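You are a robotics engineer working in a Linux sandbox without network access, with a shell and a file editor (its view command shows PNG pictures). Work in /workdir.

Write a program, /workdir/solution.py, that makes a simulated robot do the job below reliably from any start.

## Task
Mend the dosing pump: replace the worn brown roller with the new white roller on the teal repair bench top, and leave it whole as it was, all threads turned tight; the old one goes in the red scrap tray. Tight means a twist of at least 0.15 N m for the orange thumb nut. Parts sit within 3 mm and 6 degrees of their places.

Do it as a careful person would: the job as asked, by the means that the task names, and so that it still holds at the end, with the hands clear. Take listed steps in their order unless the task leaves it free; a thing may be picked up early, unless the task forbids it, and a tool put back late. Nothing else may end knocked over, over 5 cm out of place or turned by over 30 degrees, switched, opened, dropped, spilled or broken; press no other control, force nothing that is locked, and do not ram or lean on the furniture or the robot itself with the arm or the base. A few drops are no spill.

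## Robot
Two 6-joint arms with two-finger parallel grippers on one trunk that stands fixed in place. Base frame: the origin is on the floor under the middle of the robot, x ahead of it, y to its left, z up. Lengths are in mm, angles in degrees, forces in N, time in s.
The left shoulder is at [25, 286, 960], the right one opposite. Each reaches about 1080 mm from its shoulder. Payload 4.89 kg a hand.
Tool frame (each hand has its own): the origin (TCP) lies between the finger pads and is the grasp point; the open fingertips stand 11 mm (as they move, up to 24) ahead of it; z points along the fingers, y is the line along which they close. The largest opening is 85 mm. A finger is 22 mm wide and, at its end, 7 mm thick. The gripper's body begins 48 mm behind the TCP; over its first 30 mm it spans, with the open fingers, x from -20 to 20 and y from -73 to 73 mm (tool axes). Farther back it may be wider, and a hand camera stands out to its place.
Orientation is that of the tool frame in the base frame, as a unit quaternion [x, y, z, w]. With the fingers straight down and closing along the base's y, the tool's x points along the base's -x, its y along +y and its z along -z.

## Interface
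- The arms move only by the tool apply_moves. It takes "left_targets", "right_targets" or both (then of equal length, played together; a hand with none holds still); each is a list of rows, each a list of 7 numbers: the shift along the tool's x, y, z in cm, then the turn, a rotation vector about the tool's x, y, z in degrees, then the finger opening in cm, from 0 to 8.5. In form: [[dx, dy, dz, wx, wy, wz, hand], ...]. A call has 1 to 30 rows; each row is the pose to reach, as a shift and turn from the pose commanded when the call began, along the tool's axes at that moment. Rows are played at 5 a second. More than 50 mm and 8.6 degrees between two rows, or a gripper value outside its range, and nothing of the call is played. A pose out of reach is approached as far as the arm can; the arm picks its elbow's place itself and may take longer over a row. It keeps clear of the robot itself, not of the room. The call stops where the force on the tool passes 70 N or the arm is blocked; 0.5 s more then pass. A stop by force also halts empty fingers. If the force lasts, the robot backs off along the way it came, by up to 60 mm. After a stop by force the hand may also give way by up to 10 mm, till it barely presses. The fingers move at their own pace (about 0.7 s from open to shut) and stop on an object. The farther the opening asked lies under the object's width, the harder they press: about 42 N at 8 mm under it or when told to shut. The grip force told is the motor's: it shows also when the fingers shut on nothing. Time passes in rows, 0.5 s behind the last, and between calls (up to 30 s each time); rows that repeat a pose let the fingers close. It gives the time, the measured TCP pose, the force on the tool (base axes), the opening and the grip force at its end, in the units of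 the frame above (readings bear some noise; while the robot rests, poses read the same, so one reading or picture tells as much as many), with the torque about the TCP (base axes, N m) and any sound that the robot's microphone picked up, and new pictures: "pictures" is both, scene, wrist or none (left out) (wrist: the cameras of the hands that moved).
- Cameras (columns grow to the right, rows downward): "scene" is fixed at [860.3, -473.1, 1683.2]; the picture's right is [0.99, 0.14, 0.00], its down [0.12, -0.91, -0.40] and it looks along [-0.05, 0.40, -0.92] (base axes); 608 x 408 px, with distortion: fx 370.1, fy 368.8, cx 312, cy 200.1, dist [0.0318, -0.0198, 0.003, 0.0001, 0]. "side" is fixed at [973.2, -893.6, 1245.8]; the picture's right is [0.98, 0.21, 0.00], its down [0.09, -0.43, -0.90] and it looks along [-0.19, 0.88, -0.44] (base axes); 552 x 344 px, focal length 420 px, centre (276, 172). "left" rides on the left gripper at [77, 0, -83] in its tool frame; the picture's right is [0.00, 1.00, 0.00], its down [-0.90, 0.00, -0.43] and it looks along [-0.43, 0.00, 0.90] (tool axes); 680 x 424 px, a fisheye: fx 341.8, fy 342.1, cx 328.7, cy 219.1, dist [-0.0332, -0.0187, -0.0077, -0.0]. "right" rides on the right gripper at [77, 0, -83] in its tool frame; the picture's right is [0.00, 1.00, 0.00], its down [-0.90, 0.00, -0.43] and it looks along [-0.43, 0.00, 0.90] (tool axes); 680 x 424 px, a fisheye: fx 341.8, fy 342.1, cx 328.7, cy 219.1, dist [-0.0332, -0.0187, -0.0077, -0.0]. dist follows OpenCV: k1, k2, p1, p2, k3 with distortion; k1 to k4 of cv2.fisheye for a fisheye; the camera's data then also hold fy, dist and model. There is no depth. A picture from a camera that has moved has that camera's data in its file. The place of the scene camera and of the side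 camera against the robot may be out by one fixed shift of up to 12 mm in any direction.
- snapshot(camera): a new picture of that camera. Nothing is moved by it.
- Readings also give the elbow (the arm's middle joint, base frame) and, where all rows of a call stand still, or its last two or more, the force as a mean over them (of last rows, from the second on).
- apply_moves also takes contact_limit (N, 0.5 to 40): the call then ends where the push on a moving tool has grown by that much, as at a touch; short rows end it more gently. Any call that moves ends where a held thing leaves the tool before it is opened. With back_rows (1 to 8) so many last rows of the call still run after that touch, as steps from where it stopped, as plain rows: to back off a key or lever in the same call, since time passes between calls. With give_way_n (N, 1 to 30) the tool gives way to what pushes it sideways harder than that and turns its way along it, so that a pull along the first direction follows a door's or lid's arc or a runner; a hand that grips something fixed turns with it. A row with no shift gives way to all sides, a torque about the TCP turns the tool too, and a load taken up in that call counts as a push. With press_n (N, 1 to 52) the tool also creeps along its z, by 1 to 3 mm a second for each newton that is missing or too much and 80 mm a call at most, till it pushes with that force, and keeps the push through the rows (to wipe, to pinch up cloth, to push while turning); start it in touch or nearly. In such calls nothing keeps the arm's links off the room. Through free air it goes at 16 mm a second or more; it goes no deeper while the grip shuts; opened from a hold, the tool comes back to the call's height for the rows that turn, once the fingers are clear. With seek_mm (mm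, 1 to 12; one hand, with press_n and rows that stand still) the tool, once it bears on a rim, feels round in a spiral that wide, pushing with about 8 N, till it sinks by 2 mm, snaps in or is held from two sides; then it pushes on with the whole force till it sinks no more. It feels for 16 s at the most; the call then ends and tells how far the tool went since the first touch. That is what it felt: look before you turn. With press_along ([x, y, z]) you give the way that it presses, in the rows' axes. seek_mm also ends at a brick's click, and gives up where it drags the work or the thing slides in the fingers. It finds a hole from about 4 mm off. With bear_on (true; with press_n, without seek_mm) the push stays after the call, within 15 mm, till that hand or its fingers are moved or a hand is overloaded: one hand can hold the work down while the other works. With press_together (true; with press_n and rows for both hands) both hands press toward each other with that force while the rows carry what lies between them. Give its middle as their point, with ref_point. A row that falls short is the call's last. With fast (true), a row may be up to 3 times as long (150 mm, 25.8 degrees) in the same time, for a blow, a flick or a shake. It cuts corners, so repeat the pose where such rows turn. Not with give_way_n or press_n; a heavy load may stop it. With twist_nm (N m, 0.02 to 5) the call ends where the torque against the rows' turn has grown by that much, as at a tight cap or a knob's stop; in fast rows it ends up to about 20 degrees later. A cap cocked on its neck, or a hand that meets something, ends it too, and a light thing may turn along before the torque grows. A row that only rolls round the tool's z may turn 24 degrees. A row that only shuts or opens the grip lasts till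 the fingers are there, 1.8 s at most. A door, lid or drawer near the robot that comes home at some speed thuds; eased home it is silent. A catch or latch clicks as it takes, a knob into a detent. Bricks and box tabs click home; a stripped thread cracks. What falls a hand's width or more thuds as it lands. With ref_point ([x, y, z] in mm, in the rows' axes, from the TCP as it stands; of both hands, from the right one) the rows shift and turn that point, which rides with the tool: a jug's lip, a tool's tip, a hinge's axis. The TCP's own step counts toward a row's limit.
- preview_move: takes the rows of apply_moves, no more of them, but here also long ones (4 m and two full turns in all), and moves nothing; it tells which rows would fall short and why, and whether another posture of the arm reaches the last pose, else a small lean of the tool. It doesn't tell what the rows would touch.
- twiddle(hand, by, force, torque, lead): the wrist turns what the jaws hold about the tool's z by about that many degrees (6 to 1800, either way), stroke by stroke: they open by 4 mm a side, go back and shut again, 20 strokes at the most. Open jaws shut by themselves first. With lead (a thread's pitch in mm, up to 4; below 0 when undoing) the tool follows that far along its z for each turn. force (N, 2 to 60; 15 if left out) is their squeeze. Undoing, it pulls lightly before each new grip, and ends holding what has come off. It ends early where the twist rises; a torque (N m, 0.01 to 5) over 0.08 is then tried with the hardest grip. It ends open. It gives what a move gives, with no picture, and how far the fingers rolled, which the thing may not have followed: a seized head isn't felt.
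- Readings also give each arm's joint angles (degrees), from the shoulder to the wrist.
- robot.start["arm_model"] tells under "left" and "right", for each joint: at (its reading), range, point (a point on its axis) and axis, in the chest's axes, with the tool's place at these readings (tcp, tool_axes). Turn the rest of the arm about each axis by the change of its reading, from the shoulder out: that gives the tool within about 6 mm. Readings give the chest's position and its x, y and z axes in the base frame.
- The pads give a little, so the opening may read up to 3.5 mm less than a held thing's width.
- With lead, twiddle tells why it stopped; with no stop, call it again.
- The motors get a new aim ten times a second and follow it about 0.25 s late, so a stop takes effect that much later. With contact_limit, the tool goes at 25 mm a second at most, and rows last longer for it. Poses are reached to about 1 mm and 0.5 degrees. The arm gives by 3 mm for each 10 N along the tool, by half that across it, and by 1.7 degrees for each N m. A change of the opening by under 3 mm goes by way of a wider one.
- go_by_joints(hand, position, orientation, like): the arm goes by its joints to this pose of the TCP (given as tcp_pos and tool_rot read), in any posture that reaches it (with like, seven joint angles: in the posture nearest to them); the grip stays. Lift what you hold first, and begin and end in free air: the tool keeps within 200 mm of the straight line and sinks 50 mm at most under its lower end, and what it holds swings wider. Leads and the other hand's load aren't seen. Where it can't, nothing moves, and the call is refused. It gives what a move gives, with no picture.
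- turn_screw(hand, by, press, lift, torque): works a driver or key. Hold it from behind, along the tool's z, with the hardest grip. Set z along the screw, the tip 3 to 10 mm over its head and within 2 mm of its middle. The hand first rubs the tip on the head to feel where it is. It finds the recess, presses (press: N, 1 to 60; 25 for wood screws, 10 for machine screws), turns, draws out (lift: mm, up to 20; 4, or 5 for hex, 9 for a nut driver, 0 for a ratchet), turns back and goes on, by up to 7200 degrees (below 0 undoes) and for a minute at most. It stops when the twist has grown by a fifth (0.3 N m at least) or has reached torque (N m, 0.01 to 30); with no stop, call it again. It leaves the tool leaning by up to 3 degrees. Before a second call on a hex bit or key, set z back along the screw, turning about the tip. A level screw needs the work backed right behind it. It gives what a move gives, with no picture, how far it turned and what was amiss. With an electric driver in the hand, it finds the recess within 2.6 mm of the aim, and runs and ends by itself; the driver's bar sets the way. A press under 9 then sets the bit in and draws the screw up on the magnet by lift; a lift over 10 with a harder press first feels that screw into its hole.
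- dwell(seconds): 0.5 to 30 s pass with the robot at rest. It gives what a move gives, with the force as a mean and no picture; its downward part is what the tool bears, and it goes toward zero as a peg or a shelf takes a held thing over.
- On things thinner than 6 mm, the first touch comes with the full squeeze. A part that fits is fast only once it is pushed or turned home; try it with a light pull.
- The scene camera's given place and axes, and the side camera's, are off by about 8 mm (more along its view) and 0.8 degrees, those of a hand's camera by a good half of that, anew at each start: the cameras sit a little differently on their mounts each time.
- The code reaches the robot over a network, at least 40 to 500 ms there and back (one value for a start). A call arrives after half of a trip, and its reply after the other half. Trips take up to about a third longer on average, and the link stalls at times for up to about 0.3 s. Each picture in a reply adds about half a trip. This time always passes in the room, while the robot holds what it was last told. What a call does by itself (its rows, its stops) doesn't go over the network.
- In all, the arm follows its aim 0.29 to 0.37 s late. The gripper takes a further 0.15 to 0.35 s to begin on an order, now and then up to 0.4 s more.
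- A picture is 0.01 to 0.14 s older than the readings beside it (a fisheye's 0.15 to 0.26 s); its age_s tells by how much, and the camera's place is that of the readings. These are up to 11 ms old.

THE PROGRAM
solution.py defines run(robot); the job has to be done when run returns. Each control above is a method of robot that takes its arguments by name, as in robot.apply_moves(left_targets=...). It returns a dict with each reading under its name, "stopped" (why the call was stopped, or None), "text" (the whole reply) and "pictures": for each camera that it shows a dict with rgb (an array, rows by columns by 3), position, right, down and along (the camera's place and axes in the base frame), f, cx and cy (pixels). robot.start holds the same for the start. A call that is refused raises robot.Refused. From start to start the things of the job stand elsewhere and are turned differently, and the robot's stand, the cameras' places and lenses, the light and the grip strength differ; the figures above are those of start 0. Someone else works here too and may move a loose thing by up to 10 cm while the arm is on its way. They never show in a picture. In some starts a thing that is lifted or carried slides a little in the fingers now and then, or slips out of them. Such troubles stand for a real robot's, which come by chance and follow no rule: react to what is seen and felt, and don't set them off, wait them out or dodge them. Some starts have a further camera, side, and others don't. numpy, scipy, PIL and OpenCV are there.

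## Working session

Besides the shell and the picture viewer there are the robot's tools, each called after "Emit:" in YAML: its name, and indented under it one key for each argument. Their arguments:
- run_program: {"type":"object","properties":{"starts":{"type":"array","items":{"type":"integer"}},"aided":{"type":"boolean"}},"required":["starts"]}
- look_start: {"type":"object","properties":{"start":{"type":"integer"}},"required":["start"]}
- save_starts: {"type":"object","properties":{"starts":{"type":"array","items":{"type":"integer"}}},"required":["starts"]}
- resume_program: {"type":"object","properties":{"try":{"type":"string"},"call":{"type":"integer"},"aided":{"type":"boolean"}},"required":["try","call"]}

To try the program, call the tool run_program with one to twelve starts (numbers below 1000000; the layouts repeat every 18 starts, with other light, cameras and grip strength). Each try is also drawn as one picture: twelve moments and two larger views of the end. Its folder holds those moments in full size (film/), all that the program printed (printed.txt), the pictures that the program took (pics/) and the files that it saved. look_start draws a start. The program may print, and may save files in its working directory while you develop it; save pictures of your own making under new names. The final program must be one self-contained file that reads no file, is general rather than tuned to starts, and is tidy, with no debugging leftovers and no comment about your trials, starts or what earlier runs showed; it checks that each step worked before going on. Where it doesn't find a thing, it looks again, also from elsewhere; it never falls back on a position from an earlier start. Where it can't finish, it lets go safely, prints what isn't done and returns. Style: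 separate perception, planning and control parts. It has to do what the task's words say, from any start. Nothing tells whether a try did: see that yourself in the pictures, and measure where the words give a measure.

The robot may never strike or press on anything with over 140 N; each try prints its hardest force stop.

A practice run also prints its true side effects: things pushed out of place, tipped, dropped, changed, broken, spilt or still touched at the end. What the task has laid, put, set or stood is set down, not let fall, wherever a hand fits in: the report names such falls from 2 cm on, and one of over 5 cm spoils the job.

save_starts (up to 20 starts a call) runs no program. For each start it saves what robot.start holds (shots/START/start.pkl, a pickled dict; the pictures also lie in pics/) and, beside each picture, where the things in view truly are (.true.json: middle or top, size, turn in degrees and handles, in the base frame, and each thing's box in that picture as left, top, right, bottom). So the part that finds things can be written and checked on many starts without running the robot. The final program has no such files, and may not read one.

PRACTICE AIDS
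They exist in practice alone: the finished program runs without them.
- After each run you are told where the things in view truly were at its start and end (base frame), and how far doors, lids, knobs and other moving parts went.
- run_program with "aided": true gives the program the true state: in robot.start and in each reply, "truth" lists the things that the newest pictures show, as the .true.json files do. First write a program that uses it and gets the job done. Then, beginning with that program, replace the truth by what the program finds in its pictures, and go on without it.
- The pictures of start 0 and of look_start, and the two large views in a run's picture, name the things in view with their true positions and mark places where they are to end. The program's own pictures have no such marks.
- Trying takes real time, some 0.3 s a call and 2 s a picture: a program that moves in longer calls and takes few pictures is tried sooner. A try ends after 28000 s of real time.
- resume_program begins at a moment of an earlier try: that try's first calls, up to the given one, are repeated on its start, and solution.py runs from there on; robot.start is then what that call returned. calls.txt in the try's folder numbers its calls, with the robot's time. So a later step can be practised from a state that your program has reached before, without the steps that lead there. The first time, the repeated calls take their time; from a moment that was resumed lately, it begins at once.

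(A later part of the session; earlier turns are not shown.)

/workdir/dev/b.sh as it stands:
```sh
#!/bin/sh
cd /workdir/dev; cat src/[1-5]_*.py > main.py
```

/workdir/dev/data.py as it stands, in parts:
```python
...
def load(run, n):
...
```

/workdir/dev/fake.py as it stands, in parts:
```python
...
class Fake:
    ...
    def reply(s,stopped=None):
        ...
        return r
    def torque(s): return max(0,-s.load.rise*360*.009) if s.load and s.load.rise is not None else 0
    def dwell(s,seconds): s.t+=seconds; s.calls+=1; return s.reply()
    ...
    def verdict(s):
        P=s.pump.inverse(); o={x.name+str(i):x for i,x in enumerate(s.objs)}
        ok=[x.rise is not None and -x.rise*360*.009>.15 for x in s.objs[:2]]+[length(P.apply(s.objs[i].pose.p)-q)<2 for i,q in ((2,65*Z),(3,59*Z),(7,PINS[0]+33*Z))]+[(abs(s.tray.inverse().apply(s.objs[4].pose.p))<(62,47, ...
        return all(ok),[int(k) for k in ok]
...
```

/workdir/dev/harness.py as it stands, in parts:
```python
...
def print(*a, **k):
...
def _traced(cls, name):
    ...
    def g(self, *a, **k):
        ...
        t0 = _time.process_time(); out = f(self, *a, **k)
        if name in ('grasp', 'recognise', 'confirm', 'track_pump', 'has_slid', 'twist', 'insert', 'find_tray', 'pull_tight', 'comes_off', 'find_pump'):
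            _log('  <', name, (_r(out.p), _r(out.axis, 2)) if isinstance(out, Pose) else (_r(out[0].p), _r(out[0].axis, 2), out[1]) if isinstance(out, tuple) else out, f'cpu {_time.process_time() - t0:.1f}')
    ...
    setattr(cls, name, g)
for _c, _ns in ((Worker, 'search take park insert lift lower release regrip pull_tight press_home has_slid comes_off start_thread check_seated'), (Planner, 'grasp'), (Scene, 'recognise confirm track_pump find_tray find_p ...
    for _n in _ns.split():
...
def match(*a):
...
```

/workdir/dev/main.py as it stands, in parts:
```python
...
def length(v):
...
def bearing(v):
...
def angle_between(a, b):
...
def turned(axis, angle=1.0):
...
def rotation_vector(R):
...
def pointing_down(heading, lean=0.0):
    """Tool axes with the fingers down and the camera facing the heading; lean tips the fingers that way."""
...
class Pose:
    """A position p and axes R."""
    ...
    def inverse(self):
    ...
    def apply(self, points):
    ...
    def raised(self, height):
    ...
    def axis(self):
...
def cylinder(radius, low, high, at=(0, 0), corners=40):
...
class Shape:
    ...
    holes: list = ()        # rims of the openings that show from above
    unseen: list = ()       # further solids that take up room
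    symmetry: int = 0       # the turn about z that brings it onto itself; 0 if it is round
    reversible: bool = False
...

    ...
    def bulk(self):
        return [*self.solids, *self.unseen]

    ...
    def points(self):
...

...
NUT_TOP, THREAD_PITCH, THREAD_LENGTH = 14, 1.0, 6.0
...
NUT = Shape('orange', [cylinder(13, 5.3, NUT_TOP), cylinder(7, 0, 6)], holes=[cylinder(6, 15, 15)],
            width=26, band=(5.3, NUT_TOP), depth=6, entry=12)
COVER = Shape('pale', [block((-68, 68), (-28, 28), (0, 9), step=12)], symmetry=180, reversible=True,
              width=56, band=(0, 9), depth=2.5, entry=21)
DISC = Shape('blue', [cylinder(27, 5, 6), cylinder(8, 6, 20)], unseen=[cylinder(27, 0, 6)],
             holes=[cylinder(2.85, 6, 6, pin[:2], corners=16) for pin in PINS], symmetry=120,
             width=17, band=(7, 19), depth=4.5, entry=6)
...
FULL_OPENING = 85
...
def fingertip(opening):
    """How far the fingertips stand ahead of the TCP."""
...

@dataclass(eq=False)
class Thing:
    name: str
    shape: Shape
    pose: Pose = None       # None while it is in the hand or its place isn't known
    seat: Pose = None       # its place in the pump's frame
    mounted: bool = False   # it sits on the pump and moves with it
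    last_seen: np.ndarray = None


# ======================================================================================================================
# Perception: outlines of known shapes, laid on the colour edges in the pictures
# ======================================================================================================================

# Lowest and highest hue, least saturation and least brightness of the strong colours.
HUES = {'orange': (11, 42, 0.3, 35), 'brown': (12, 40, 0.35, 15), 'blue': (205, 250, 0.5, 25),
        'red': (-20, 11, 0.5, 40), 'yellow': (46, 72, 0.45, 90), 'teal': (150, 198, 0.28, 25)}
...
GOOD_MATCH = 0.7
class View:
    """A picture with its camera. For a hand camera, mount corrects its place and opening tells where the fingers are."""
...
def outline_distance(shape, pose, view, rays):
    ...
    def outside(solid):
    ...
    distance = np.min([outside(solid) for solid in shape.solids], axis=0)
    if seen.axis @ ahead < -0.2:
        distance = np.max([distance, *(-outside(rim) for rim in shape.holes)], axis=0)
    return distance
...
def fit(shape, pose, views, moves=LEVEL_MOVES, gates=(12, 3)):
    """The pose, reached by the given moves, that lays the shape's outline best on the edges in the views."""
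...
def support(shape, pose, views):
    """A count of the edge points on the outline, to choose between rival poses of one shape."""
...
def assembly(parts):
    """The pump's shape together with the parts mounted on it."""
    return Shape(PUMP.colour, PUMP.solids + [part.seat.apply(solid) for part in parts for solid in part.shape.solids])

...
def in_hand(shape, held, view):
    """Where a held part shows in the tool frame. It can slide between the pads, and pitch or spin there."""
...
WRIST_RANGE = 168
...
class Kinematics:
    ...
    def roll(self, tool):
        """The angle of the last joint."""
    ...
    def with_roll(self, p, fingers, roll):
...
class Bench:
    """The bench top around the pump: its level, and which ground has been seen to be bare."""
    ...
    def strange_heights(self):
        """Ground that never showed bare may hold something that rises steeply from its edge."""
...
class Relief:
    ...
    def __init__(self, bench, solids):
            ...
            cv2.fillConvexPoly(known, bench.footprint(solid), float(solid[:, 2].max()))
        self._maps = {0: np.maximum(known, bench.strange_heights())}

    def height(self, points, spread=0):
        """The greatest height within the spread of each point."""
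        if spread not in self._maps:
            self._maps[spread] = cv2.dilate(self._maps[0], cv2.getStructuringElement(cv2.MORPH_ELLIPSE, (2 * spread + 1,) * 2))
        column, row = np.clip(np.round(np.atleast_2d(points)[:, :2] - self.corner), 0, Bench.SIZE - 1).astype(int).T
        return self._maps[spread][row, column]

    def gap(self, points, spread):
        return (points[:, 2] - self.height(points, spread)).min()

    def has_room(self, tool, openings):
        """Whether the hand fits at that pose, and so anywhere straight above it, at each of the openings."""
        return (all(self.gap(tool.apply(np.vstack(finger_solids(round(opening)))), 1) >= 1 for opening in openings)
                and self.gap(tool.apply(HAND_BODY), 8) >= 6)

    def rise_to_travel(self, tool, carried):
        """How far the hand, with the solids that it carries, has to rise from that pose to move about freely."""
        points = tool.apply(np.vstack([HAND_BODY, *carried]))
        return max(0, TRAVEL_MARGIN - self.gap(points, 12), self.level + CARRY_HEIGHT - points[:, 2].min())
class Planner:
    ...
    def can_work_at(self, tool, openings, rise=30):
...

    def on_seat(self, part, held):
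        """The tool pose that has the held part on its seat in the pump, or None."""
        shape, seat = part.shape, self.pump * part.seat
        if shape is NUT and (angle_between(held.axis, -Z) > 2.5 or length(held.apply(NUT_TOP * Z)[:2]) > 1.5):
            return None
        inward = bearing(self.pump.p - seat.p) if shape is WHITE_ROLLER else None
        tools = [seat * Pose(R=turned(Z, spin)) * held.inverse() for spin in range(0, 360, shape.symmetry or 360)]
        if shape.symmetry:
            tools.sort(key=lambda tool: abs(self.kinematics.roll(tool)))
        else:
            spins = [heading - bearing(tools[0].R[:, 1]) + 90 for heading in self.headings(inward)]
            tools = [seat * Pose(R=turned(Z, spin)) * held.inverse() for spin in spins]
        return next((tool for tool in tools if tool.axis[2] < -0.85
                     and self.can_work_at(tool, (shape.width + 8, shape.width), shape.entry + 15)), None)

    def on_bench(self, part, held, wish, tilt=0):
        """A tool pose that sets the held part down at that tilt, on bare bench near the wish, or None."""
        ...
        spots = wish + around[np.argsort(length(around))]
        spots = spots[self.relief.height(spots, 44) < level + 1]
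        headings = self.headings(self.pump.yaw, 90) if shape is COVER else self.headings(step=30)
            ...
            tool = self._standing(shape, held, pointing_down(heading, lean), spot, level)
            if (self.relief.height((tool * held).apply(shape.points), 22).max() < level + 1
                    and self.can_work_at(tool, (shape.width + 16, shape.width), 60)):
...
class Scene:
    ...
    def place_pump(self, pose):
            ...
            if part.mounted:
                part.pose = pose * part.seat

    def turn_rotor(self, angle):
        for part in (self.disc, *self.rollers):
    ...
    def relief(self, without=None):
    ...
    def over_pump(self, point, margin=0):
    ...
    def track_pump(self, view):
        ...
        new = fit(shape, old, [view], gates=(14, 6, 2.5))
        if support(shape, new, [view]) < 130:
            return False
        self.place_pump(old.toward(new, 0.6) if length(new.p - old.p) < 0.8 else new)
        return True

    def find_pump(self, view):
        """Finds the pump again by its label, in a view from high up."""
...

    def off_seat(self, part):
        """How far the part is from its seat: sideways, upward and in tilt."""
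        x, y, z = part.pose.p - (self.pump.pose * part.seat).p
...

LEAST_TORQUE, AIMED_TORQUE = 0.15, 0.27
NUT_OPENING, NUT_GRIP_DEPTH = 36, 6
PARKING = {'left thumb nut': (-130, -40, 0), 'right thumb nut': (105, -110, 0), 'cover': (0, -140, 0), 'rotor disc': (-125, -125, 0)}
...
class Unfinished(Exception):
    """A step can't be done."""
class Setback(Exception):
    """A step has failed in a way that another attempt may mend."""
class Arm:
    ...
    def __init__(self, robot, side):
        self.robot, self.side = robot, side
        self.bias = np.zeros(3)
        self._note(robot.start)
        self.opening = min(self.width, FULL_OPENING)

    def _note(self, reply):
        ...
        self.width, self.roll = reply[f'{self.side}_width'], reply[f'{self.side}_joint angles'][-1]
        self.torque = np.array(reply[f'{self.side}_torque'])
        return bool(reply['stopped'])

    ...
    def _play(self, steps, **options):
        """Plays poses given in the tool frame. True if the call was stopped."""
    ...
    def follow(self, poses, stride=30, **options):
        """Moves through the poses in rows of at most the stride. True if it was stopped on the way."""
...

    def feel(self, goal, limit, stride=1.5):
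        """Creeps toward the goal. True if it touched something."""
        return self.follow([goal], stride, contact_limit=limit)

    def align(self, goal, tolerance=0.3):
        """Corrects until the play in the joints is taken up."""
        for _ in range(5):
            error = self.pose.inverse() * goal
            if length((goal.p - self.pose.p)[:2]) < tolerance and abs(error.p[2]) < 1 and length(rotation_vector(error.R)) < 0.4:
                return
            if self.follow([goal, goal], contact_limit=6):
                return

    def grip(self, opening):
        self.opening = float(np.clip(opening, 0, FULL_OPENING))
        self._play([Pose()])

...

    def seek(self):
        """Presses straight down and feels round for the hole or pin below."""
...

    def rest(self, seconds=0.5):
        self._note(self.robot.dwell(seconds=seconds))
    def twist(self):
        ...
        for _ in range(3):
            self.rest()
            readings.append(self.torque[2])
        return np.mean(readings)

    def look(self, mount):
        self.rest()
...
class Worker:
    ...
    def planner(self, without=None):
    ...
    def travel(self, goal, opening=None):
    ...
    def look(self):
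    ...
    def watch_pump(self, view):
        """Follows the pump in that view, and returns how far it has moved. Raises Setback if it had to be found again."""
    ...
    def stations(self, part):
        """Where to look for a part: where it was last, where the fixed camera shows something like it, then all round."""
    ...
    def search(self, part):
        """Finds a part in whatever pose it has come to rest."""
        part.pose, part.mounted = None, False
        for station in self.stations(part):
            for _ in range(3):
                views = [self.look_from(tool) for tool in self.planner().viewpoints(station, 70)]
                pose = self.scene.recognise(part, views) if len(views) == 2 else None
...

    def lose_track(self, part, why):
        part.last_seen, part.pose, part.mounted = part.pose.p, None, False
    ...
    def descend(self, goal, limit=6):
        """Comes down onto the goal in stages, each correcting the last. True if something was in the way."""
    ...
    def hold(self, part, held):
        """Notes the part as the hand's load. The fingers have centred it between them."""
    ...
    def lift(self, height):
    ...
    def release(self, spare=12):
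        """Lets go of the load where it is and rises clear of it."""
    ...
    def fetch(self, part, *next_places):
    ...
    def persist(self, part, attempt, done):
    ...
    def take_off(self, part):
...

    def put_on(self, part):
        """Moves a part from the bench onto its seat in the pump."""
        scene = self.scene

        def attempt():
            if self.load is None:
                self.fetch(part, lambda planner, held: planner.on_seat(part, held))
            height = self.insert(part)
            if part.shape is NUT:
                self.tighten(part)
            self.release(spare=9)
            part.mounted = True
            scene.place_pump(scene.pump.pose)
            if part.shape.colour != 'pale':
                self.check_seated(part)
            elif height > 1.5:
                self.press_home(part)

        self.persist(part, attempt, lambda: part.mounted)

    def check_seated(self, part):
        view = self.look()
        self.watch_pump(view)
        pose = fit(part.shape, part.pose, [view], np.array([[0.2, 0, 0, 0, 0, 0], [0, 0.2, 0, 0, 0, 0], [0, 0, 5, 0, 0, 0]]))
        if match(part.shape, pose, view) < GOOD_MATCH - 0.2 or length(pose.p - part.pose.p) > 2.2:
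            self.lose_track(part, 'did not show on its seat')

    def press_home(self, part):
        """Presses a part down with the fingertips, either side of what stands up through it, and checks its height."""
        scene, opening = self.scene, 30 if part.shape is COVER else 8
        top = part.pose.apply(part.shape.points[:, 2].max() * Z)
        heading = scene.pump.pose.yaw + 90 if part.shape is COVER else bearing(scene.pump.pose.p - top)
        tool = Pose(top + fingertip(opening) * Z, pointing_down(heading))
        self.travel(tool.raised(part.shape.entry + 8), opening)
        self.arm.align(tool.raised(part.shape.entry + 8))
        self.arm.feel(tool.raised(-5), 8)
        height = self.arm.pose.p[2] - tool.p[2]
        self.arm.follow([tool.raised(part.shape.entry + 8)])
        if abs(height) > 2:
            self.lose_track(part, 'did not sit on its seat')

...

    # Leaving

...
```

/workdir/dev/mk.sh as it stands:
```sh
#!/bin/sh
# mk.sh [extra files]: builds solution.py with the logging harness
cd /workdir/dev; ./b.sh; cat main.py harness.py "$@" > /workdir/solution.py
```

View /workdir/dev/m1.png

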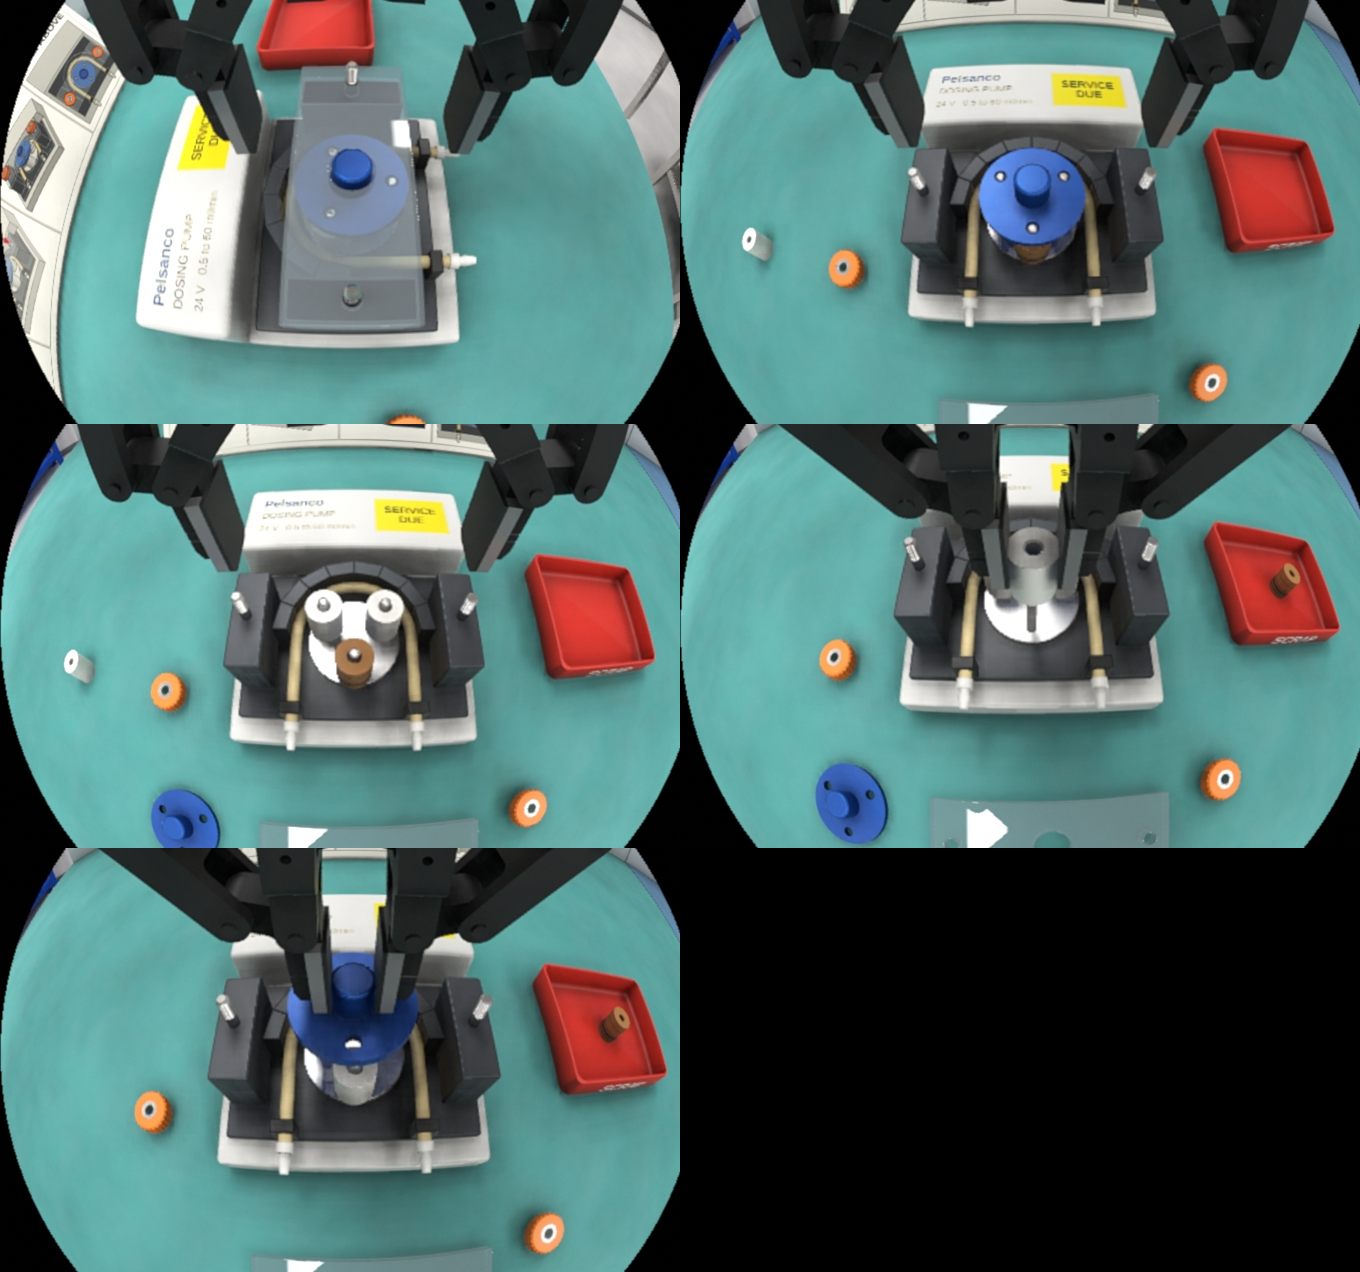

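```bash
cd /workdir/dev; cp -r src src_v1; python - <<'E'
import re
def sub(path, old, new, count=1):
    s=open(path).read()
    assert s.count(old)>=1, (path, old[:60])
    assert count!=1 or s.count(old)==1, (path, old[:60], s.count(old))
    open(path,'w').write(s.replace(old,new))
def between(path, a, b, new):
    s=open(path).read(); i=s.index(a); j=s.index(b,i) if b else len(s)
    open(path,'w').write(s[:i]+new+s[j:])
S,P,L,C,J=[f'src/{n}.py' for n in ('1_shapes','2_perception','3_planning','4_control','5_job')]
# shapes
sub(S,"""    unseen: list = ()       # further solids that take up room
""","""    faint: list = ()        # solids that show in some light only
    unseen: list = ()       # further solids that take up room
""")
sub(S,"return [*self.solids, *self.unseen]","return [*self.solids, *self.faint, *self.unseen]")
sub(S,"cylinder(8, 6, 20)], unseen=[","cylinder(8, 6, 20)], faint=[")
between(S,"@dataclass(eq=False)\nclass Thing",None,'''@dataclass(eq=False)
class Thing:
    name: str
    shape: Shape
    pose: Pose = None       # None while it is in the hand or its place isn't known
    seat: Pose = None       # where it belongs, in the pump's frame
    mounted: bool = False   # it sits on its pins and moves with the pump
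    rise: float = 0         # how far above its seat it sits there
    last_seen: np.ndarray = None

    @property
    def place(self):
        return self.seat.raised(self.rise)


''')
# perception
sub(P,"""    if seen.axis @ ahead < -0.2:
""","""    for solid in shape.faint:
        distance = np.minimum(distance, np.maximum(outside(solid), 0))
    if seen.axis @ ahead < -0.2:
""")
sub(P,"[part.seat.apply(solid) for part","[part.place.apply(solid) for part")
# planning
sub(L,"""        self._maps = {0: np.maximum(known, bench.strange_heights())}

    def height(self, points, spread=0):
        \"\"\"The greatest height within the spread of each point.\"\"\"
        if spread not in self._maps:
            self._maps[spread] = cv2.dilate(self._maps[0], cv2.getStructuringElement(cv2.MORPH_ELLIPSE, (2 * spread + 1,) * 2))
        column, row = np.clip(np.round(np.atleast_2d(points)[:, :2] - self.corner), 0, Bench.SIZE - 1).astype(int).T
        return self._maps[spread][row, column]
""","""        self._maps = {0: np.maximum(known, bench.strange_heights())}

    def _cells(self, points):
        return tuple(np.clip(np.round(points[:, :2] - self.corner), 0, Bench.SIZE - 1).astype(int).T[::-1])

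    def height(self, points, spread):
        \"\"\"The greatest height within the spread of each point.\"\"\"
        if spread not in self._maps:
            disc = cv2.getStructuringElement(cv2.MORPH_ELLIPSE, (2 * spread + 1,) * 2)
            self._maps[spread] = cv2.dilate(self._maps[0], disc)
        return self._maps[spread][self._cells(points)]

    @cached_property
    def _clearances(self):
        return cv2.distanceTransform(np.uint8(self._maps[0] < self.level + 1), cv2.DIST_L2, 5)

    def clearance(self, points):
        \"\"\"How far the bench is bare around each point.\"\"\"
        return self._clearances[self._cells(points)]
""")
sub(L,"spots = spots[self.relief.height(spots, 44) < level + 1]","spots = spots[self.relief.clearance(spots) > 44]")
sub(L,"if (self.relief.height((tool * held).apply(shape.points), 22).max() < level + 1","if (self.relief.clearance((tool * held).apply(shape.points)).min() > 22")
between(L,"    def on_seat(","    def on_bench(",'''    def on_seat(self, part, held):
        """The tool pose that has the held part on its seat in the pump, or None. A nut leaves the wrist a full stroke."""
        shape, seat = part.shape, self.pump * part.seat
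        if shape is NUT and (angle_between(held.axis, -Z) > 2.5 or length(held.apply(NUT_TOP * Z)[:2]) > 1.5):
            return None
        spins = range(0, 360, shape.symmetry or 10)
        tools = [seat * Pose(R=turned(Z, spin)) * held.inverse() for spin in spins]
        if shape is NUT:
            tools.sort(key=lambda tool: abs(self.kinematics.roll(tool) + WRIST_RANGE - 5))
        elif not shape.symmetry:
            tools.sort(key=lambda tool: angle_between(np.cross(tool.R[:, 1], Z), (self.pump.p - seat.p) * (1, 1, 0)))
        return next((tool for tool in tools if tool.axis[2] < -0.85
                     and self.can_work_at(tool, (shape.width + 8, shape.width), shape.entry + 15)), None)

''')
sub(L,"""                part.pose = pose * part.seat

""","""                part.pose = pose * part.place

    def mount(self, part, rise=0.0):
        part.mounted, part.rise = True, rise
        self.place_pump(self.pump.pose)

    def note_found(self, part, pose):
        \"\"\"Takes a part's new pose. One that has come to rest on its own pins counts as mounted.\"\"\"
        part.pose = pose
        if part.seat and pose.tilt < 10:
            x, y, z = pose.p - (self.pump.pose * part.seat).p
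            if np.hypot(x, y) < 2.5 and -3 < z < (THREAD_LENGTH + 3 if part.shape is NUT else 3):
                self.mount(part, np.clip(z, 0, THREAD_LENGTH) if part.shape is NUT else 0)

""")
between(L,"\n    def off_seat(",None,"\n\n")
sub(L,"if support(shape, new, [view]) < 130:","if support(shape, new, [view]) < 180:")
# control
sub(C,"""LEAST_TORQUE, AIMED_TORQUE = 0.15, 0.27
""","""# The torque at which a nut is felt to seat, the one aimed at, and the least accepted if the pads slip before that.
SEATING_TORQUE, AIMED_TORQUE, ENOUGH_TORQUE = 0.12, 0.33, 0.24
WRIST_PLAY = 0.6
""")
sub(C,"""        self.bias = np.zeros(3)
        self._note(robot.start)
        self.opening = min(self.width, FULL_OPENING)
""","""        self.bias, self._idle_twist = np.zeros(3), 0.0
        self.opening = min(robot.start[f'{side}_width'], FULL_OPENING)
        self._note(robot.start)
""")
sub(C,"""        self.torque = np.array(reply[f'{self.side}_torque'])
""","""        self.twist = reply[f'{self.side}_torque'][2] - self._idle_twist
        if self.opening > 0:
            self._idle_twist += 0.1 * self.twist
""")
between(C,"    def feel(","    def seek(",'''    def feel(self, goal, limit, stride=1.5):
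        """Creeps toward the goal. True if it touched something. A turn within the wrist's play is left out."""
        if length(rotation_vector(self.pose.R.T @ goal.R)) < WRIST_PLAY:
            goal = Pose(goal.p + (goal.axis - self.pose.axis) * fingertip(self.width), self.pose.R)
        return self.follow([goal], stride, contact_limit=limit)

    def grip(self, opening):
        self.opening = float(np.clip(opening, 0, FULL_OPENING))
        self._play([Pose()])

    def spin(self, angle, pivot=np.zeros(3), pitch=0.0, step=23.9, **options):
        """Rolls about the tool's z through the pivot, advancing along a thread of that pitch. True if it was stopped."""
        angles = np.linspace(0, angle, 2 + int(abs(angle) / step))[1:]
        return self._play([Pose(pivot - turned(Z, a) @ pivot + pitch * a / 360 * Z, turned(Z, a)) for a in angles], **options)

''')
between(C,"    def rest(","    def look(self, mount)","")
sub(C,"""        self.rest()
        view = View""","""        self._note(self.robot.dwell(seconds=0.5))
        view = View""")
sub(C,"""        part.pose, part.mounted = None, False
        for station in self.stations(part):""","""        part.pose, part.mounted = None, False
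        if part.shape is COVER and self.scene.over_pump(part.last_seen) and self.feel_for_cover():
            return
        for station in self.stations(part):""")
sub(C,"""                    part.pose = pose
                    return
""","""                    return self.scene.note_found(part, pose)
""")
sub(C,"""    def lose_track(self""",'''    def height_above_seat(self, part):
        """Presses on a part's seat with the fingertips, either side of what stands up through it. None if it is empty."""
        pump, shape = self.scene.pump.pose, part.shape
        opening = 30 if shape is COVER else 8
        top = (pump * part.seat).apply(shape.points[:, 2].max() * Z)
        tool = Pose(top + fingertip(opening) * Z, pointing_down(pump.yaw + 90 if shape is COVER else bearing(pump.p - top)))
        self.travel(tool.raised(shape.entry + 15), opening)
        self.arm.feel(tool.raised(-4), 6)
        height = self.arm.pose.p[2] - tool.p[2]
        self.arm.follow([tool.raised(shape.entry + 15)], 12)
        return height if height > -2.5 else None

    def feel_for_cover(self):
        """The clear cover hardly shows against the pump, so it is felt for there. True if it lies over its seat."""
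        scene, height = self.scene, self.height_above_seat(self.scene.cover)
        if height is not None:
            scene.mount(scene.cover, height if height > 2 else 0)
        return height is not None

    def lose_track(self''')
sub(C,"""                return True
        self.arm.align(goal)
        return False""","""                return True
        return False""")
between(C,"    def put_on(","    # Leaving",'''    def put_on(self, part):
        """Moves a part from the bench onto its seat in the pump, and makes sure that it is home."""
        home = []

        def attempt():
            if not part.mounted:
                if self.load is None:
                    self.fetch(part, lambda planner, held: planner.on_seat(part, held))
                rise = self.insert(part)
                if part.shape is NUT:
                    rise = self.start_thread(part)
                self.release(spare=9)
                self.scene.mount(part, rise if rise > 1.5 else 0)
            if part.shape is NUT:
                self.tighten(part)
            elif part.shape is DISC:
                self.check_seated(part)
            elif part.rise:
                self.press_home(part)
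            self.scene.mount(part)
            home.append(True)

        self.persist(part, attempt, lambda: bool(home))

    def check_seated(self, part):
        view = self.look()
        self.watch_pump(view)
        seat = self.scene.pump.pose * part.seat
        pose = fit(part.shape, seat, [view], np.array([[0.2, 0, 0, 0, 0, 0], [0, 0.2, 0, 0, 0, 0], [0, 0, 5, 0, 0, 0]]))
        if match(part.shape, pose, view) < GOOD_MATCH - 0.2 or length(pose.p - seat.p) > 2.2:
            self.lose_track(part, 'did not show on its seat')

    def press_home(self, part):
        height = self.height_above_seat(part)
        if height is None:
            self.lose_track(part, 'was not on its seat')
        if height > 2:
            self.scene.mount(part, height)
            self.take_off(part)
            raise Setback(f'the {part.name} did not go down onto its seat')

    # Threads

    def reach_round(self, nut, roll):
        """Lowers the open fingers round a nut on its stud, with the wrist at that roll."""
        def tool():
            height = np.mean(NUT.band) - NUT_GRIP_DEPTH + fingertip(NUT.width)
            return self.kinematics.with_roll(nut.pose.p + height * Z, -Z, roll)

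        self.travel(tool().raised(25), NUT_OPENING)
        self.watch_pump(self.look())
        if self.descend(tool()):
            self.arm.feel(tool().raised(30), 10, 5)
            self.lose_track(nut, 'was not where it had been')

    def regrip(self, nut, roll):
        """Turns the wrist to that roll with the fingers open round the nut, and grips it."""
        arm = self.arm
        if abs(roll - arm.roll) > 5:
            arm.grip(NUT_OPENING)
            arm.spin(roll - arm.roll)
        arm.grip(0)
        if abs(arm.width - NUT.width) > 3:
            arm.grip(NUT_OPENING)
            arm.feel(arm.pose.raised(30), 10, 5)
            self.lose_track(nut, 'could not be gripped')

    def stroke(self, nut, way, **options):
        """Turns a nut on (way 1) or off (way -1) through the wrist's whole range. True if the turn was stopped."""
        self.regrip(nut, -way * WRIST_RANGE)
        before = self.arm.roll
        stopped = self.arm.spin(way * WRIST_RANGE - before, pitch=THREAD_PITCH, **options)
        self.scene.mount(nut, np.clip(nut.rise - THREAD_PITCH * (self.arm.roll - before) / 360, 0, THREAD_LENGTH + 1))
        return stopped

    def comes_off(self, height):
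        """A light pull on the gripped nut. True if it followed."""
        start = self.arm.pose.p[2]
        self.arm.feel(self.arm.pose.raised(height), 4)
        return self.arm.pose.p[2] - start > height - 1.5 or self.arm.width < NUT.width / 2

    def unscrew(self, nut):
        """Undoes the nut, stroke by stroke, and ends holding it clear of the stud."""
        self.reach_round(nut, WRIST_RANGE)
        for _ in range(12):
            self.stroke(nut, -1)
            held = self.arm.pose.inverse() * nut.pose
            if nut.rise > THREAD_LENGTH - 0.2 and self.comes_off(8):
                self.hold(nut, held)
                return self.lift(5)
        raise Unfinished(f'the {nut.name} does not come off')

    def start_thread(self, nut):
        """Turns the held nut on its stud until a light pull no longer lifts it. Returns how far up it still is."""
        arm = self.arm
        before = arm.roll
        arm.spin(WRIST_RANGE - before, self.held.apply(NUT_TOP * Z) * (1, 1, 0), THREAD_PITCH, twist_nm=SEATING_TORQUE)
        turn = arm.roll - before
        if self.comes_off(5):
            self.lift(NUT.entry)
            raise Setback(f'the {nut.name} did not catch the thread')
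        return THREAD_LENGTH - THREAD_PITCH * turn / 360

    def tighten(self, nut):
        """Runs the nut down its stud, pulls it tight and lets go."""
        self.reach_round(nut, -WRIST_RANGE)
        tight = any(self.stroke(nut, 1, twist_nm=SEATING_TORQUE) and self.pull_tight(nut) for _ in range(10))
        self.arm.grip(NUT_OPENING)
        self.arm.follow([self.arm.pose.raised(30)], 12)
        if not tight:
            raise Unfinished(f'the {nut.name} does not come tight')

    def pull_tight(self, nut):
        """Turns the gripped nut on in small steps. False if the torque doesn't build up."""
        arm, torques = self.arm, []
        if arm.roll > WRIST_RANGE - 80:
            self.regrip(nut, 0)
        while len(torques) < 12 and max(torques, default=0) < AIMED_TORQUE:
            arm.spin(6, step=2.1)
            torques.append(arm.twist)
        return max(torques) >= AIMED_TORQUE or sorted(torques)[-2] >= ENOUGH_TORQUE

''')
sub('harness.py',"(Worker, 'search take park insert lift lower release regrip pull_tight press_home has_slid comes_off start_thread check_seated')","(Worker, 'search take park insert lift lower release stroke reach_round pull_tight press_home has_slid comes_off start_thread check_seated height_above_seat')")
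sub('harness.py',"'comes_off', 'find_pump'","'comes_off', 'find_pump', 'height_above_seat'")
E
./b.sh; sed -i 's/-s.load.rise\*360\*.009/-s.load.rise*360*.013/; s/-x.rise\*360\*.009/-x.rise*360*.013/' fake.py; (python fake.py 0 > f0.log 2>&1 &  python fake.py 8 > f8.log 2>&1; wait); tail -n 5 f0.log f8.log
```

```text
==> f0.log <==
Next: fit the cover.
Next: fit the left thumb nut.
Next: fit the right thumb nut.
The pump is mended.
== 0 (True, [1, 1, 1, 1, 1, 1]) {} sim 564 calls 349 pics 47 seeks 0 cpu 67

==> f8.log <==
Next: fit the cover.
Next: fit the left thumb nut.
Next: fit the right thumb nut.
The pump is mended.
== 8 (True, [1, 1, 1, 1, 1, 1]) {} sim 565 calls 350 pics 47 seeks 0 cpu 68
```

```bash
cd /workdir/dev; cat > v1.py <<'E'
from main import *
from data import *
import re
def V(r): return View(r['pic'], r['mount'], r['w'])
for run in ('r9_0','r9_4','r9_8','r9_15'):
    for f in sorted(glob.glob(f'data/{run}/s???_right.pkl')):
        r=pickle.load(open(f,'rb'))
        if not r['truth'] or not r['pump']: continue
        c=[x for x in r['truth'] if x['name']=='blue rotor disc']
        if not c: continue
        x=c[0]; n=int(f[-13:-10])
        if length((np.array(x['centre'])-r['p'])[:2])>15: continue
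        if any(t['name']=='clear pump cover' and t['centre'][2]>800 for t in r['truth']): continue
        r=load(run,n); v=V(r)
        pose=Pose(np.array(x['centre'])-10.5*Z, turned(Z,x['yaw']))
        if r['w']<20:
            h0=v.tool.inverse()*pose; h,s=in_hand(DISC,h0,v); print(run,n,'hand',np.round(h.p-h0.p,1),np.round(rotation_vector(h.R@h0.R.T),1),round(s,2))
        else:
            p=fit(DISC,pose,[v]); q=fit(DISC,pose,[v],np.array([[0.2,0,0,0,0,0],[0,0.2,0,0,0,0],[0,0,5,0,0,0]]))
            print(run,n,'level',np.round(p.p-pose.p,1),round(p.yaw-pose.yaw,1),round(match(DISC,p,v),2),'z',np.round(q.p-pose.p,1)[2], round(pose.p[2]))
E
python v1.py
```

```text
r9_0 201 level [-0.4 -0.   0. ] -0.2 0.99 z -0.3 798
r9_0 204 level [-0.2  0.1  0. ] -0.0 1.0 z -0.5 798
r9_0 220 level [-0.5  0.4  0. ] 0.2 0.93 z -0.9 740
r9_0 275 level [-0.8  0.1  0. ] -0.0 0.93 z -0.8 740
r9_0 286 hand [-0.6  0.1  1. ] [ 0.   0.5 -0.5] 0.97
r9_0 289 hand [-0.2 -0.6  1. ] [ 0.  -0.4 -0.7] 0.97
r9_0 292 hand [ 0.1 -0.1  1.1] [ 0.   0.  -0.8] 0.99
r9_0 306 level [ 0.1 -0.2  0. ] -0.3 1.0 z -0.3 798
r9_4 224 level [-1.1 -0.2  0. ] 0.0 1.0 z -1.3 798
r9_4 227 level [-1.2 -0.2  0. ] 0.2 0.99 z -1.4 798
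r9_4 244 level [-1.1  0.   0. ] -0.2 0.95 z -1.2 740
r9_4 297 level [-1.   0.2  0. ] -0.2 0.94 z -1.0 740
r9_4 308 hand [-0.1 -0.1  1.1] [-0.   0.5 -0.4] 0.95
r9_4 311 hand [0.1 0.7 1.3] [-0.  -0.3 -0.7] 0.96
r9_4 314 hand [-0.1  0.4  1.7] [-0.  -0.6 -0.3] 0.99
r9_4 326 level [-0.8 -0.   0. ] 0.0 0.99 z -1.0 798
r9_8 212 level [-0.4  0.5  0. ] -0.2 0.99 z -0.1 798
r9_8 215 level [-0.6  0.4  0. ] 0.2 1.0 z -0.4 798
r9_8 230 level [-0.3 -0.   0. ] 0.3 0.99 z -0.9 740
r9_8 284 level [ 0.2 -0.4  0. ] 0.5 0.99 z -0.9 740
r9_8 295 hand [-0.2 -0.2  0.5] [ 0.   0.6 -1. ] 0.95
r9_8 298 hand [-0.5  0.3  1.1] [ 0.   0.2 -0.4] 0.94
r9_8 301 hand [-0.3  0.   1.8] [-0.  -0.3 -0.2] 0.97
r9_8 313 level [-0.2  0.3  0. ] -0.1 1.0 z -0.4 798
r9_15 233 level [-0.6 -1.2  0. ] -0.0 1.0 z -1.9 798
r9_15 236 level [-0.4 -1.3  0. ] 0.1 1.0 z -1.7 798
r9_15 251 level [-0.1 -0.8  0. ] 0.4 0.95 z -1.2 740
r9_15 301 level [ 0.1 -0.7  0. ] -0.1 0.95 z -1.0 740
r9_15 311 hand [-0.1 -0.5  0.8] [ 0.   0.3 -0.4] 0.96
r9_15 314 hand [ 0.5 -0.3  1.4] [ 0.  -0.7 -0.2] 0.96
r9_15 317 hand [ 0.8 -0.7  0.9] [ 0.  -1.  -0.5] 0.98
r9_15 331 level [ 0.1 -0.6  0. ] 0.1 0.99 z -0.7 798
r9_15 334 level [-0.1 -0.6  0. ] 0.2 1.0 z -0.7 798
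r9_15 337 level [0.1 0.  0. ] 0.1 1.0 z -0.2 798
r9_15 340 level [-0.  -0.9  0. ] 0.1 1.0 z -1.0 798
r9_15 351 hand [ 0.5 -0.4  0.9] [-0.   0.   0.3] 0.98
r9_15 354 hand [ 0.8 -0.1  1.1] [ 0.   0.3 -0.1] 0.96
r9_15 357 hand [0.1 0.1 1. ] [ 0.  -0.1 -0.4] 0.98
r9_15 370 level [-0.1 -0.5  0. ] 0.2 1.0 z -0.6 798
```

```bash
cd /workdir/dev; python - <<'E'
s=open('src/4_control.py').read()
old=s[s.index("        pose = fit(part.shape, seat, [view], np.array"):s.index("    def press_home")]
new="""        pose = fit(part.shape, seat, [view], np.diag([0.4, 0.4, 5, 0, 0, 0])[:3])
        if match(part.shape, pose, view) < GOOD_MATCH - 0.2 or pose.p[2] > seat.p[2] + 2.5:
            self.lose_track(part, 'did not show on its seat')

"""
open('src/4_control.py','w').write(s.replace(old,new))
E
./mk.sh
```

```text
(no output)
```

Emit:
run_program:
  starts: [9,19,20,21]
  aided: true

```text
start 9: the program ran to its end; ended at 749 s after 354 calls; force stops 0; side effects: none; picture: runs/010_start9/film.png
truly, at the start (base frame, mm): white roller middle [874.0, 19.0, 753.0], turned 30.0 degrees; white roller middle [904.0, -156.0, 786.0], turned -45.0 degrees; white roller middle [881.0, -132.0, 786.0], turned -45.0 degrees; blue rotor disc middle [886.0, -151.0, 809.0], turned -45.0 degrees; clear pump cover middle [886.0, -151.0, 810.0], turned -45.0 degrees; orange thumb nut middle [846.0, -111.0, 822.0], turned -45.0 degrees; orange thumb nut middle [926.0, -190.0, 822.0], turned -45.0 degrees; worn brown roller middle [873.0, -164.0, 786.0], turned -45.0 degrees; scrap top [1056.0, -278.0, 744.0], turned -45.0 degrees
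truly, at the end (base frame, mm): white roller middle [872.0, -164.0, 786.0], turned 30.0 degrees; white roller middle [904.0, -156.0, 786.0], turned -45.0 degrees; white roller middle [881.0, -132.0, 786.0], turned -45.0 degrees; blue rotor disc middle [885.0, -151.0, 809.0], turned -45.0 degrees; clear pump cover middle [886.0, -151.0, 810.0], turned -45.0 degrees; orange thumb nut middle [846.0, -111.0, 822.0], turned 111.0 degrees; orange thumb nut middle [925.0, -190.0, 822.0], turned 112.0 degrees; worn brown roller middle [1045.0, -283.0, 757.0], turned 68.0 degrees; scrap top [1056.0, -278.0, 744.0], turned -45.0 degrees; dosing pump middle [902.0, -134.0, 783.0], turned -45.0 degrees
cal [-1.47, 1.65, -0.67, -0.24, 0.27, -0.07] [886.4, -150.63, 739.53] -45.1 0.28
The pump is mended.
calls 354 pics 47 sim 749.1 wall 1457 cpu 47

start 19: the program ran to its end; ended at 869 s after 376 calls; force stops 0; side effects: none; picture: runs/010_start19/film.png
truly, at the start (base frame, mm): white roller middle [841.0, 35.0, 753.0], turned 56.0 degrees; white roller middle [881.0, -132.0, 786.0], turned -45.0 degrees; blue rotor disc middle [886.0, -151.0, 809.0], turned -45.0 degrees; clear pump cover middle [886.0, -151.0, 810.0], turned -45.0 degrees; orange thumb nut middle [846.0, -111.0, 822.0], turned -45.0 degrees; orange thumb nut middle [926.0, -190.0, 822.0], turned -45.0 degrees; worn brown roller middle [873.0, -164.0, 786.0], turned -45.0 degrees; scrap top [1056.0, -278.0, 744.0], turned -45.0 degrees
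truly, at the end (base frame, mm): white roller middle [870.0, -166.0, 786.0], turned 54.0 degrees; white roller middle [880.0, -134.0, 786.0], turned -47.0 degrees; blue rotor disc middle [884.0, -153.0, 809.0], turned -47.0 degrees; clear pump cover middle [885.0, -153.0, 810.0], turned -47.0 degrees; orange thumb nut middle [846.0, -112.0, 822.0], turned 148.0 degrees; orange thumb nut middle [922.0, -193.0, 822.0], turned 114.0 degrees; worn brown roller middle [1045.0, -282.0, 757.0], turned 69.0 degrees; scrap top [1056.0, -278.0, 744.0], turned -45.0 degrees; dosing pump middle [901.0, -136.0, 783.0], turned -47.0 degrees
cal [-1.91, 6.83, 8.49, 0.18, -0.24, 0.21] [885.46, -150.63, 739.53] -45.11 0.28
Trying again: the left thumb nut could not be gripped.
The pump is mended.
calls 376 pics 50 sim 868.9 wall 1692 cpu 52

start 20: the program ran to its end; ended at 809 s after 355 calls; force stops 0; side effects: none; picture: runs/010_start20/film.png
truly, at the start (base frame, mm): white roller middle [775.0, -103.0, 753.0], turned -55.0 degrees; white roller middle [904.0, -156.0, 786.0], turned -45.0 degrees; white roller middle [881.0, -132.0, 786.0], turned -45.0 degrees; blue rotor disc middle [886.0, -151.0, 809.0], turned -45.0 degrees; clear pump cover middle [886.0, -151.0, 810.0], turned -45.0 degrees; orange thumb nut middle [846.0, -111.0, 822.0], turned -45.0 degrees; orange thumb nut middle [926.0, -190.0, 822.0], turned -45.0 degrees; worn brown roller middle [873.0, -164.0, 786.0], turned -45.0 degrees; scrap top [1056.0, -278.0, 744.0], turned -45.0 degrees
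truly, at the end (base frame, mm): white roller middle [872.0, -164.0, 786.0], turned -43.0 degrees; white roller middle [904.0, -156.0, 786.0], turned -45.0 degrees; white roller middle [881.0, -132.0, 786.0], turned -45.0 degrees; blue rotor disc middle [885.0, -151.0, 809.0], turned -45.0 degrees; clear pump cover middle [887.0, -151.0, 810.0], turned -45.0 degrees; orange thumb nut middle [846.0, -111.0, 822.0], turned 111.0 degrees; orange thumb nut middle [925.0, -190.0, 822.0], turned 104.0 degrees; worn brown roller middle [1053.0, -275.0, 757.0], turned -82.0 degrees; scrap top [1056.0, -278.0, 744.0], turned -45.0 degrees; dosing pump middle [902.0, -134.0, 783.0], turned -45.0 degrees
cal [-4.31, -3.73, 0.6, 0.34, 0.14, 0.2] [886.06, -150.72, 739.77] -45.14 0.29
The pump is mended.
calls 355 pics 47 sim 809.2 wall 1530 cpu 47

start 21: the program ran to its end; ended at 830 s after 373 calls; force stops 0; side effects: none; picture: runs/010_start21/film.png
truly, at the start (base frame, mm): white roller middle [661.0, -53.0, 753.0], turned 33.0 degrees; white roller middle [881.0, -132.0, 786.0], turned -45.0 degrees; blue rotor disc middle [886.0, -151.0, 809.0], turned -45.0 degrees; clear pump cover middle [886.0, -151.0, 810.0], turned -45.0 degrees; orange thumb nut middle [846.0, -111.0, 822.0], turned -45.0 degrees; orange thumb nut middle [926.0, -190.0, 822.0], turned -45.0 degrees; worn brown roller middle [873.0, -164.0, 786.0], turned -45.0 degrees; scrap top [997.0, -241.0, 744.0], turned 43.0 degrees
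truly, at the end (base frame, mm): white roller middle [870.0, -164.0, 786.0], turned 37.0 degrees; blue rotor disc middle [883.0, -150.0, 809.0], turned -45.0 degrees; clear pump cover middle [884.0, -150.0, 810.0], turned -45.0 degrees; orange thumb nut middle [844.0, -111.0, 822.0], turned 110.0 degrees; orange thumb nut middle [923.0, -190.0, 822.0], turned -167.0 degrees; worn brown roller middle [993.0, -244.0, 757.0], turned 71.0 degrees; scrap top [997.0, -241.0, 744.0], turned 43.0 degrees; dosing pump middle [900.0, -134.0, 783.0], turned -45.0 degrees; red scrap tray middle [997.0, -241.0, 753.0], turned 43.0 degrees
cal [-1.43, 0.24, 4.11, -0.09, 0.14, 0.02] [886.01, -151.11, 739.69] -45.05 0.26
Trying again: the right thumb nut was not where it had been.
The pump is mended.
calls 373 pics 52 sim 829.4 wall 1612 cpu 54
```

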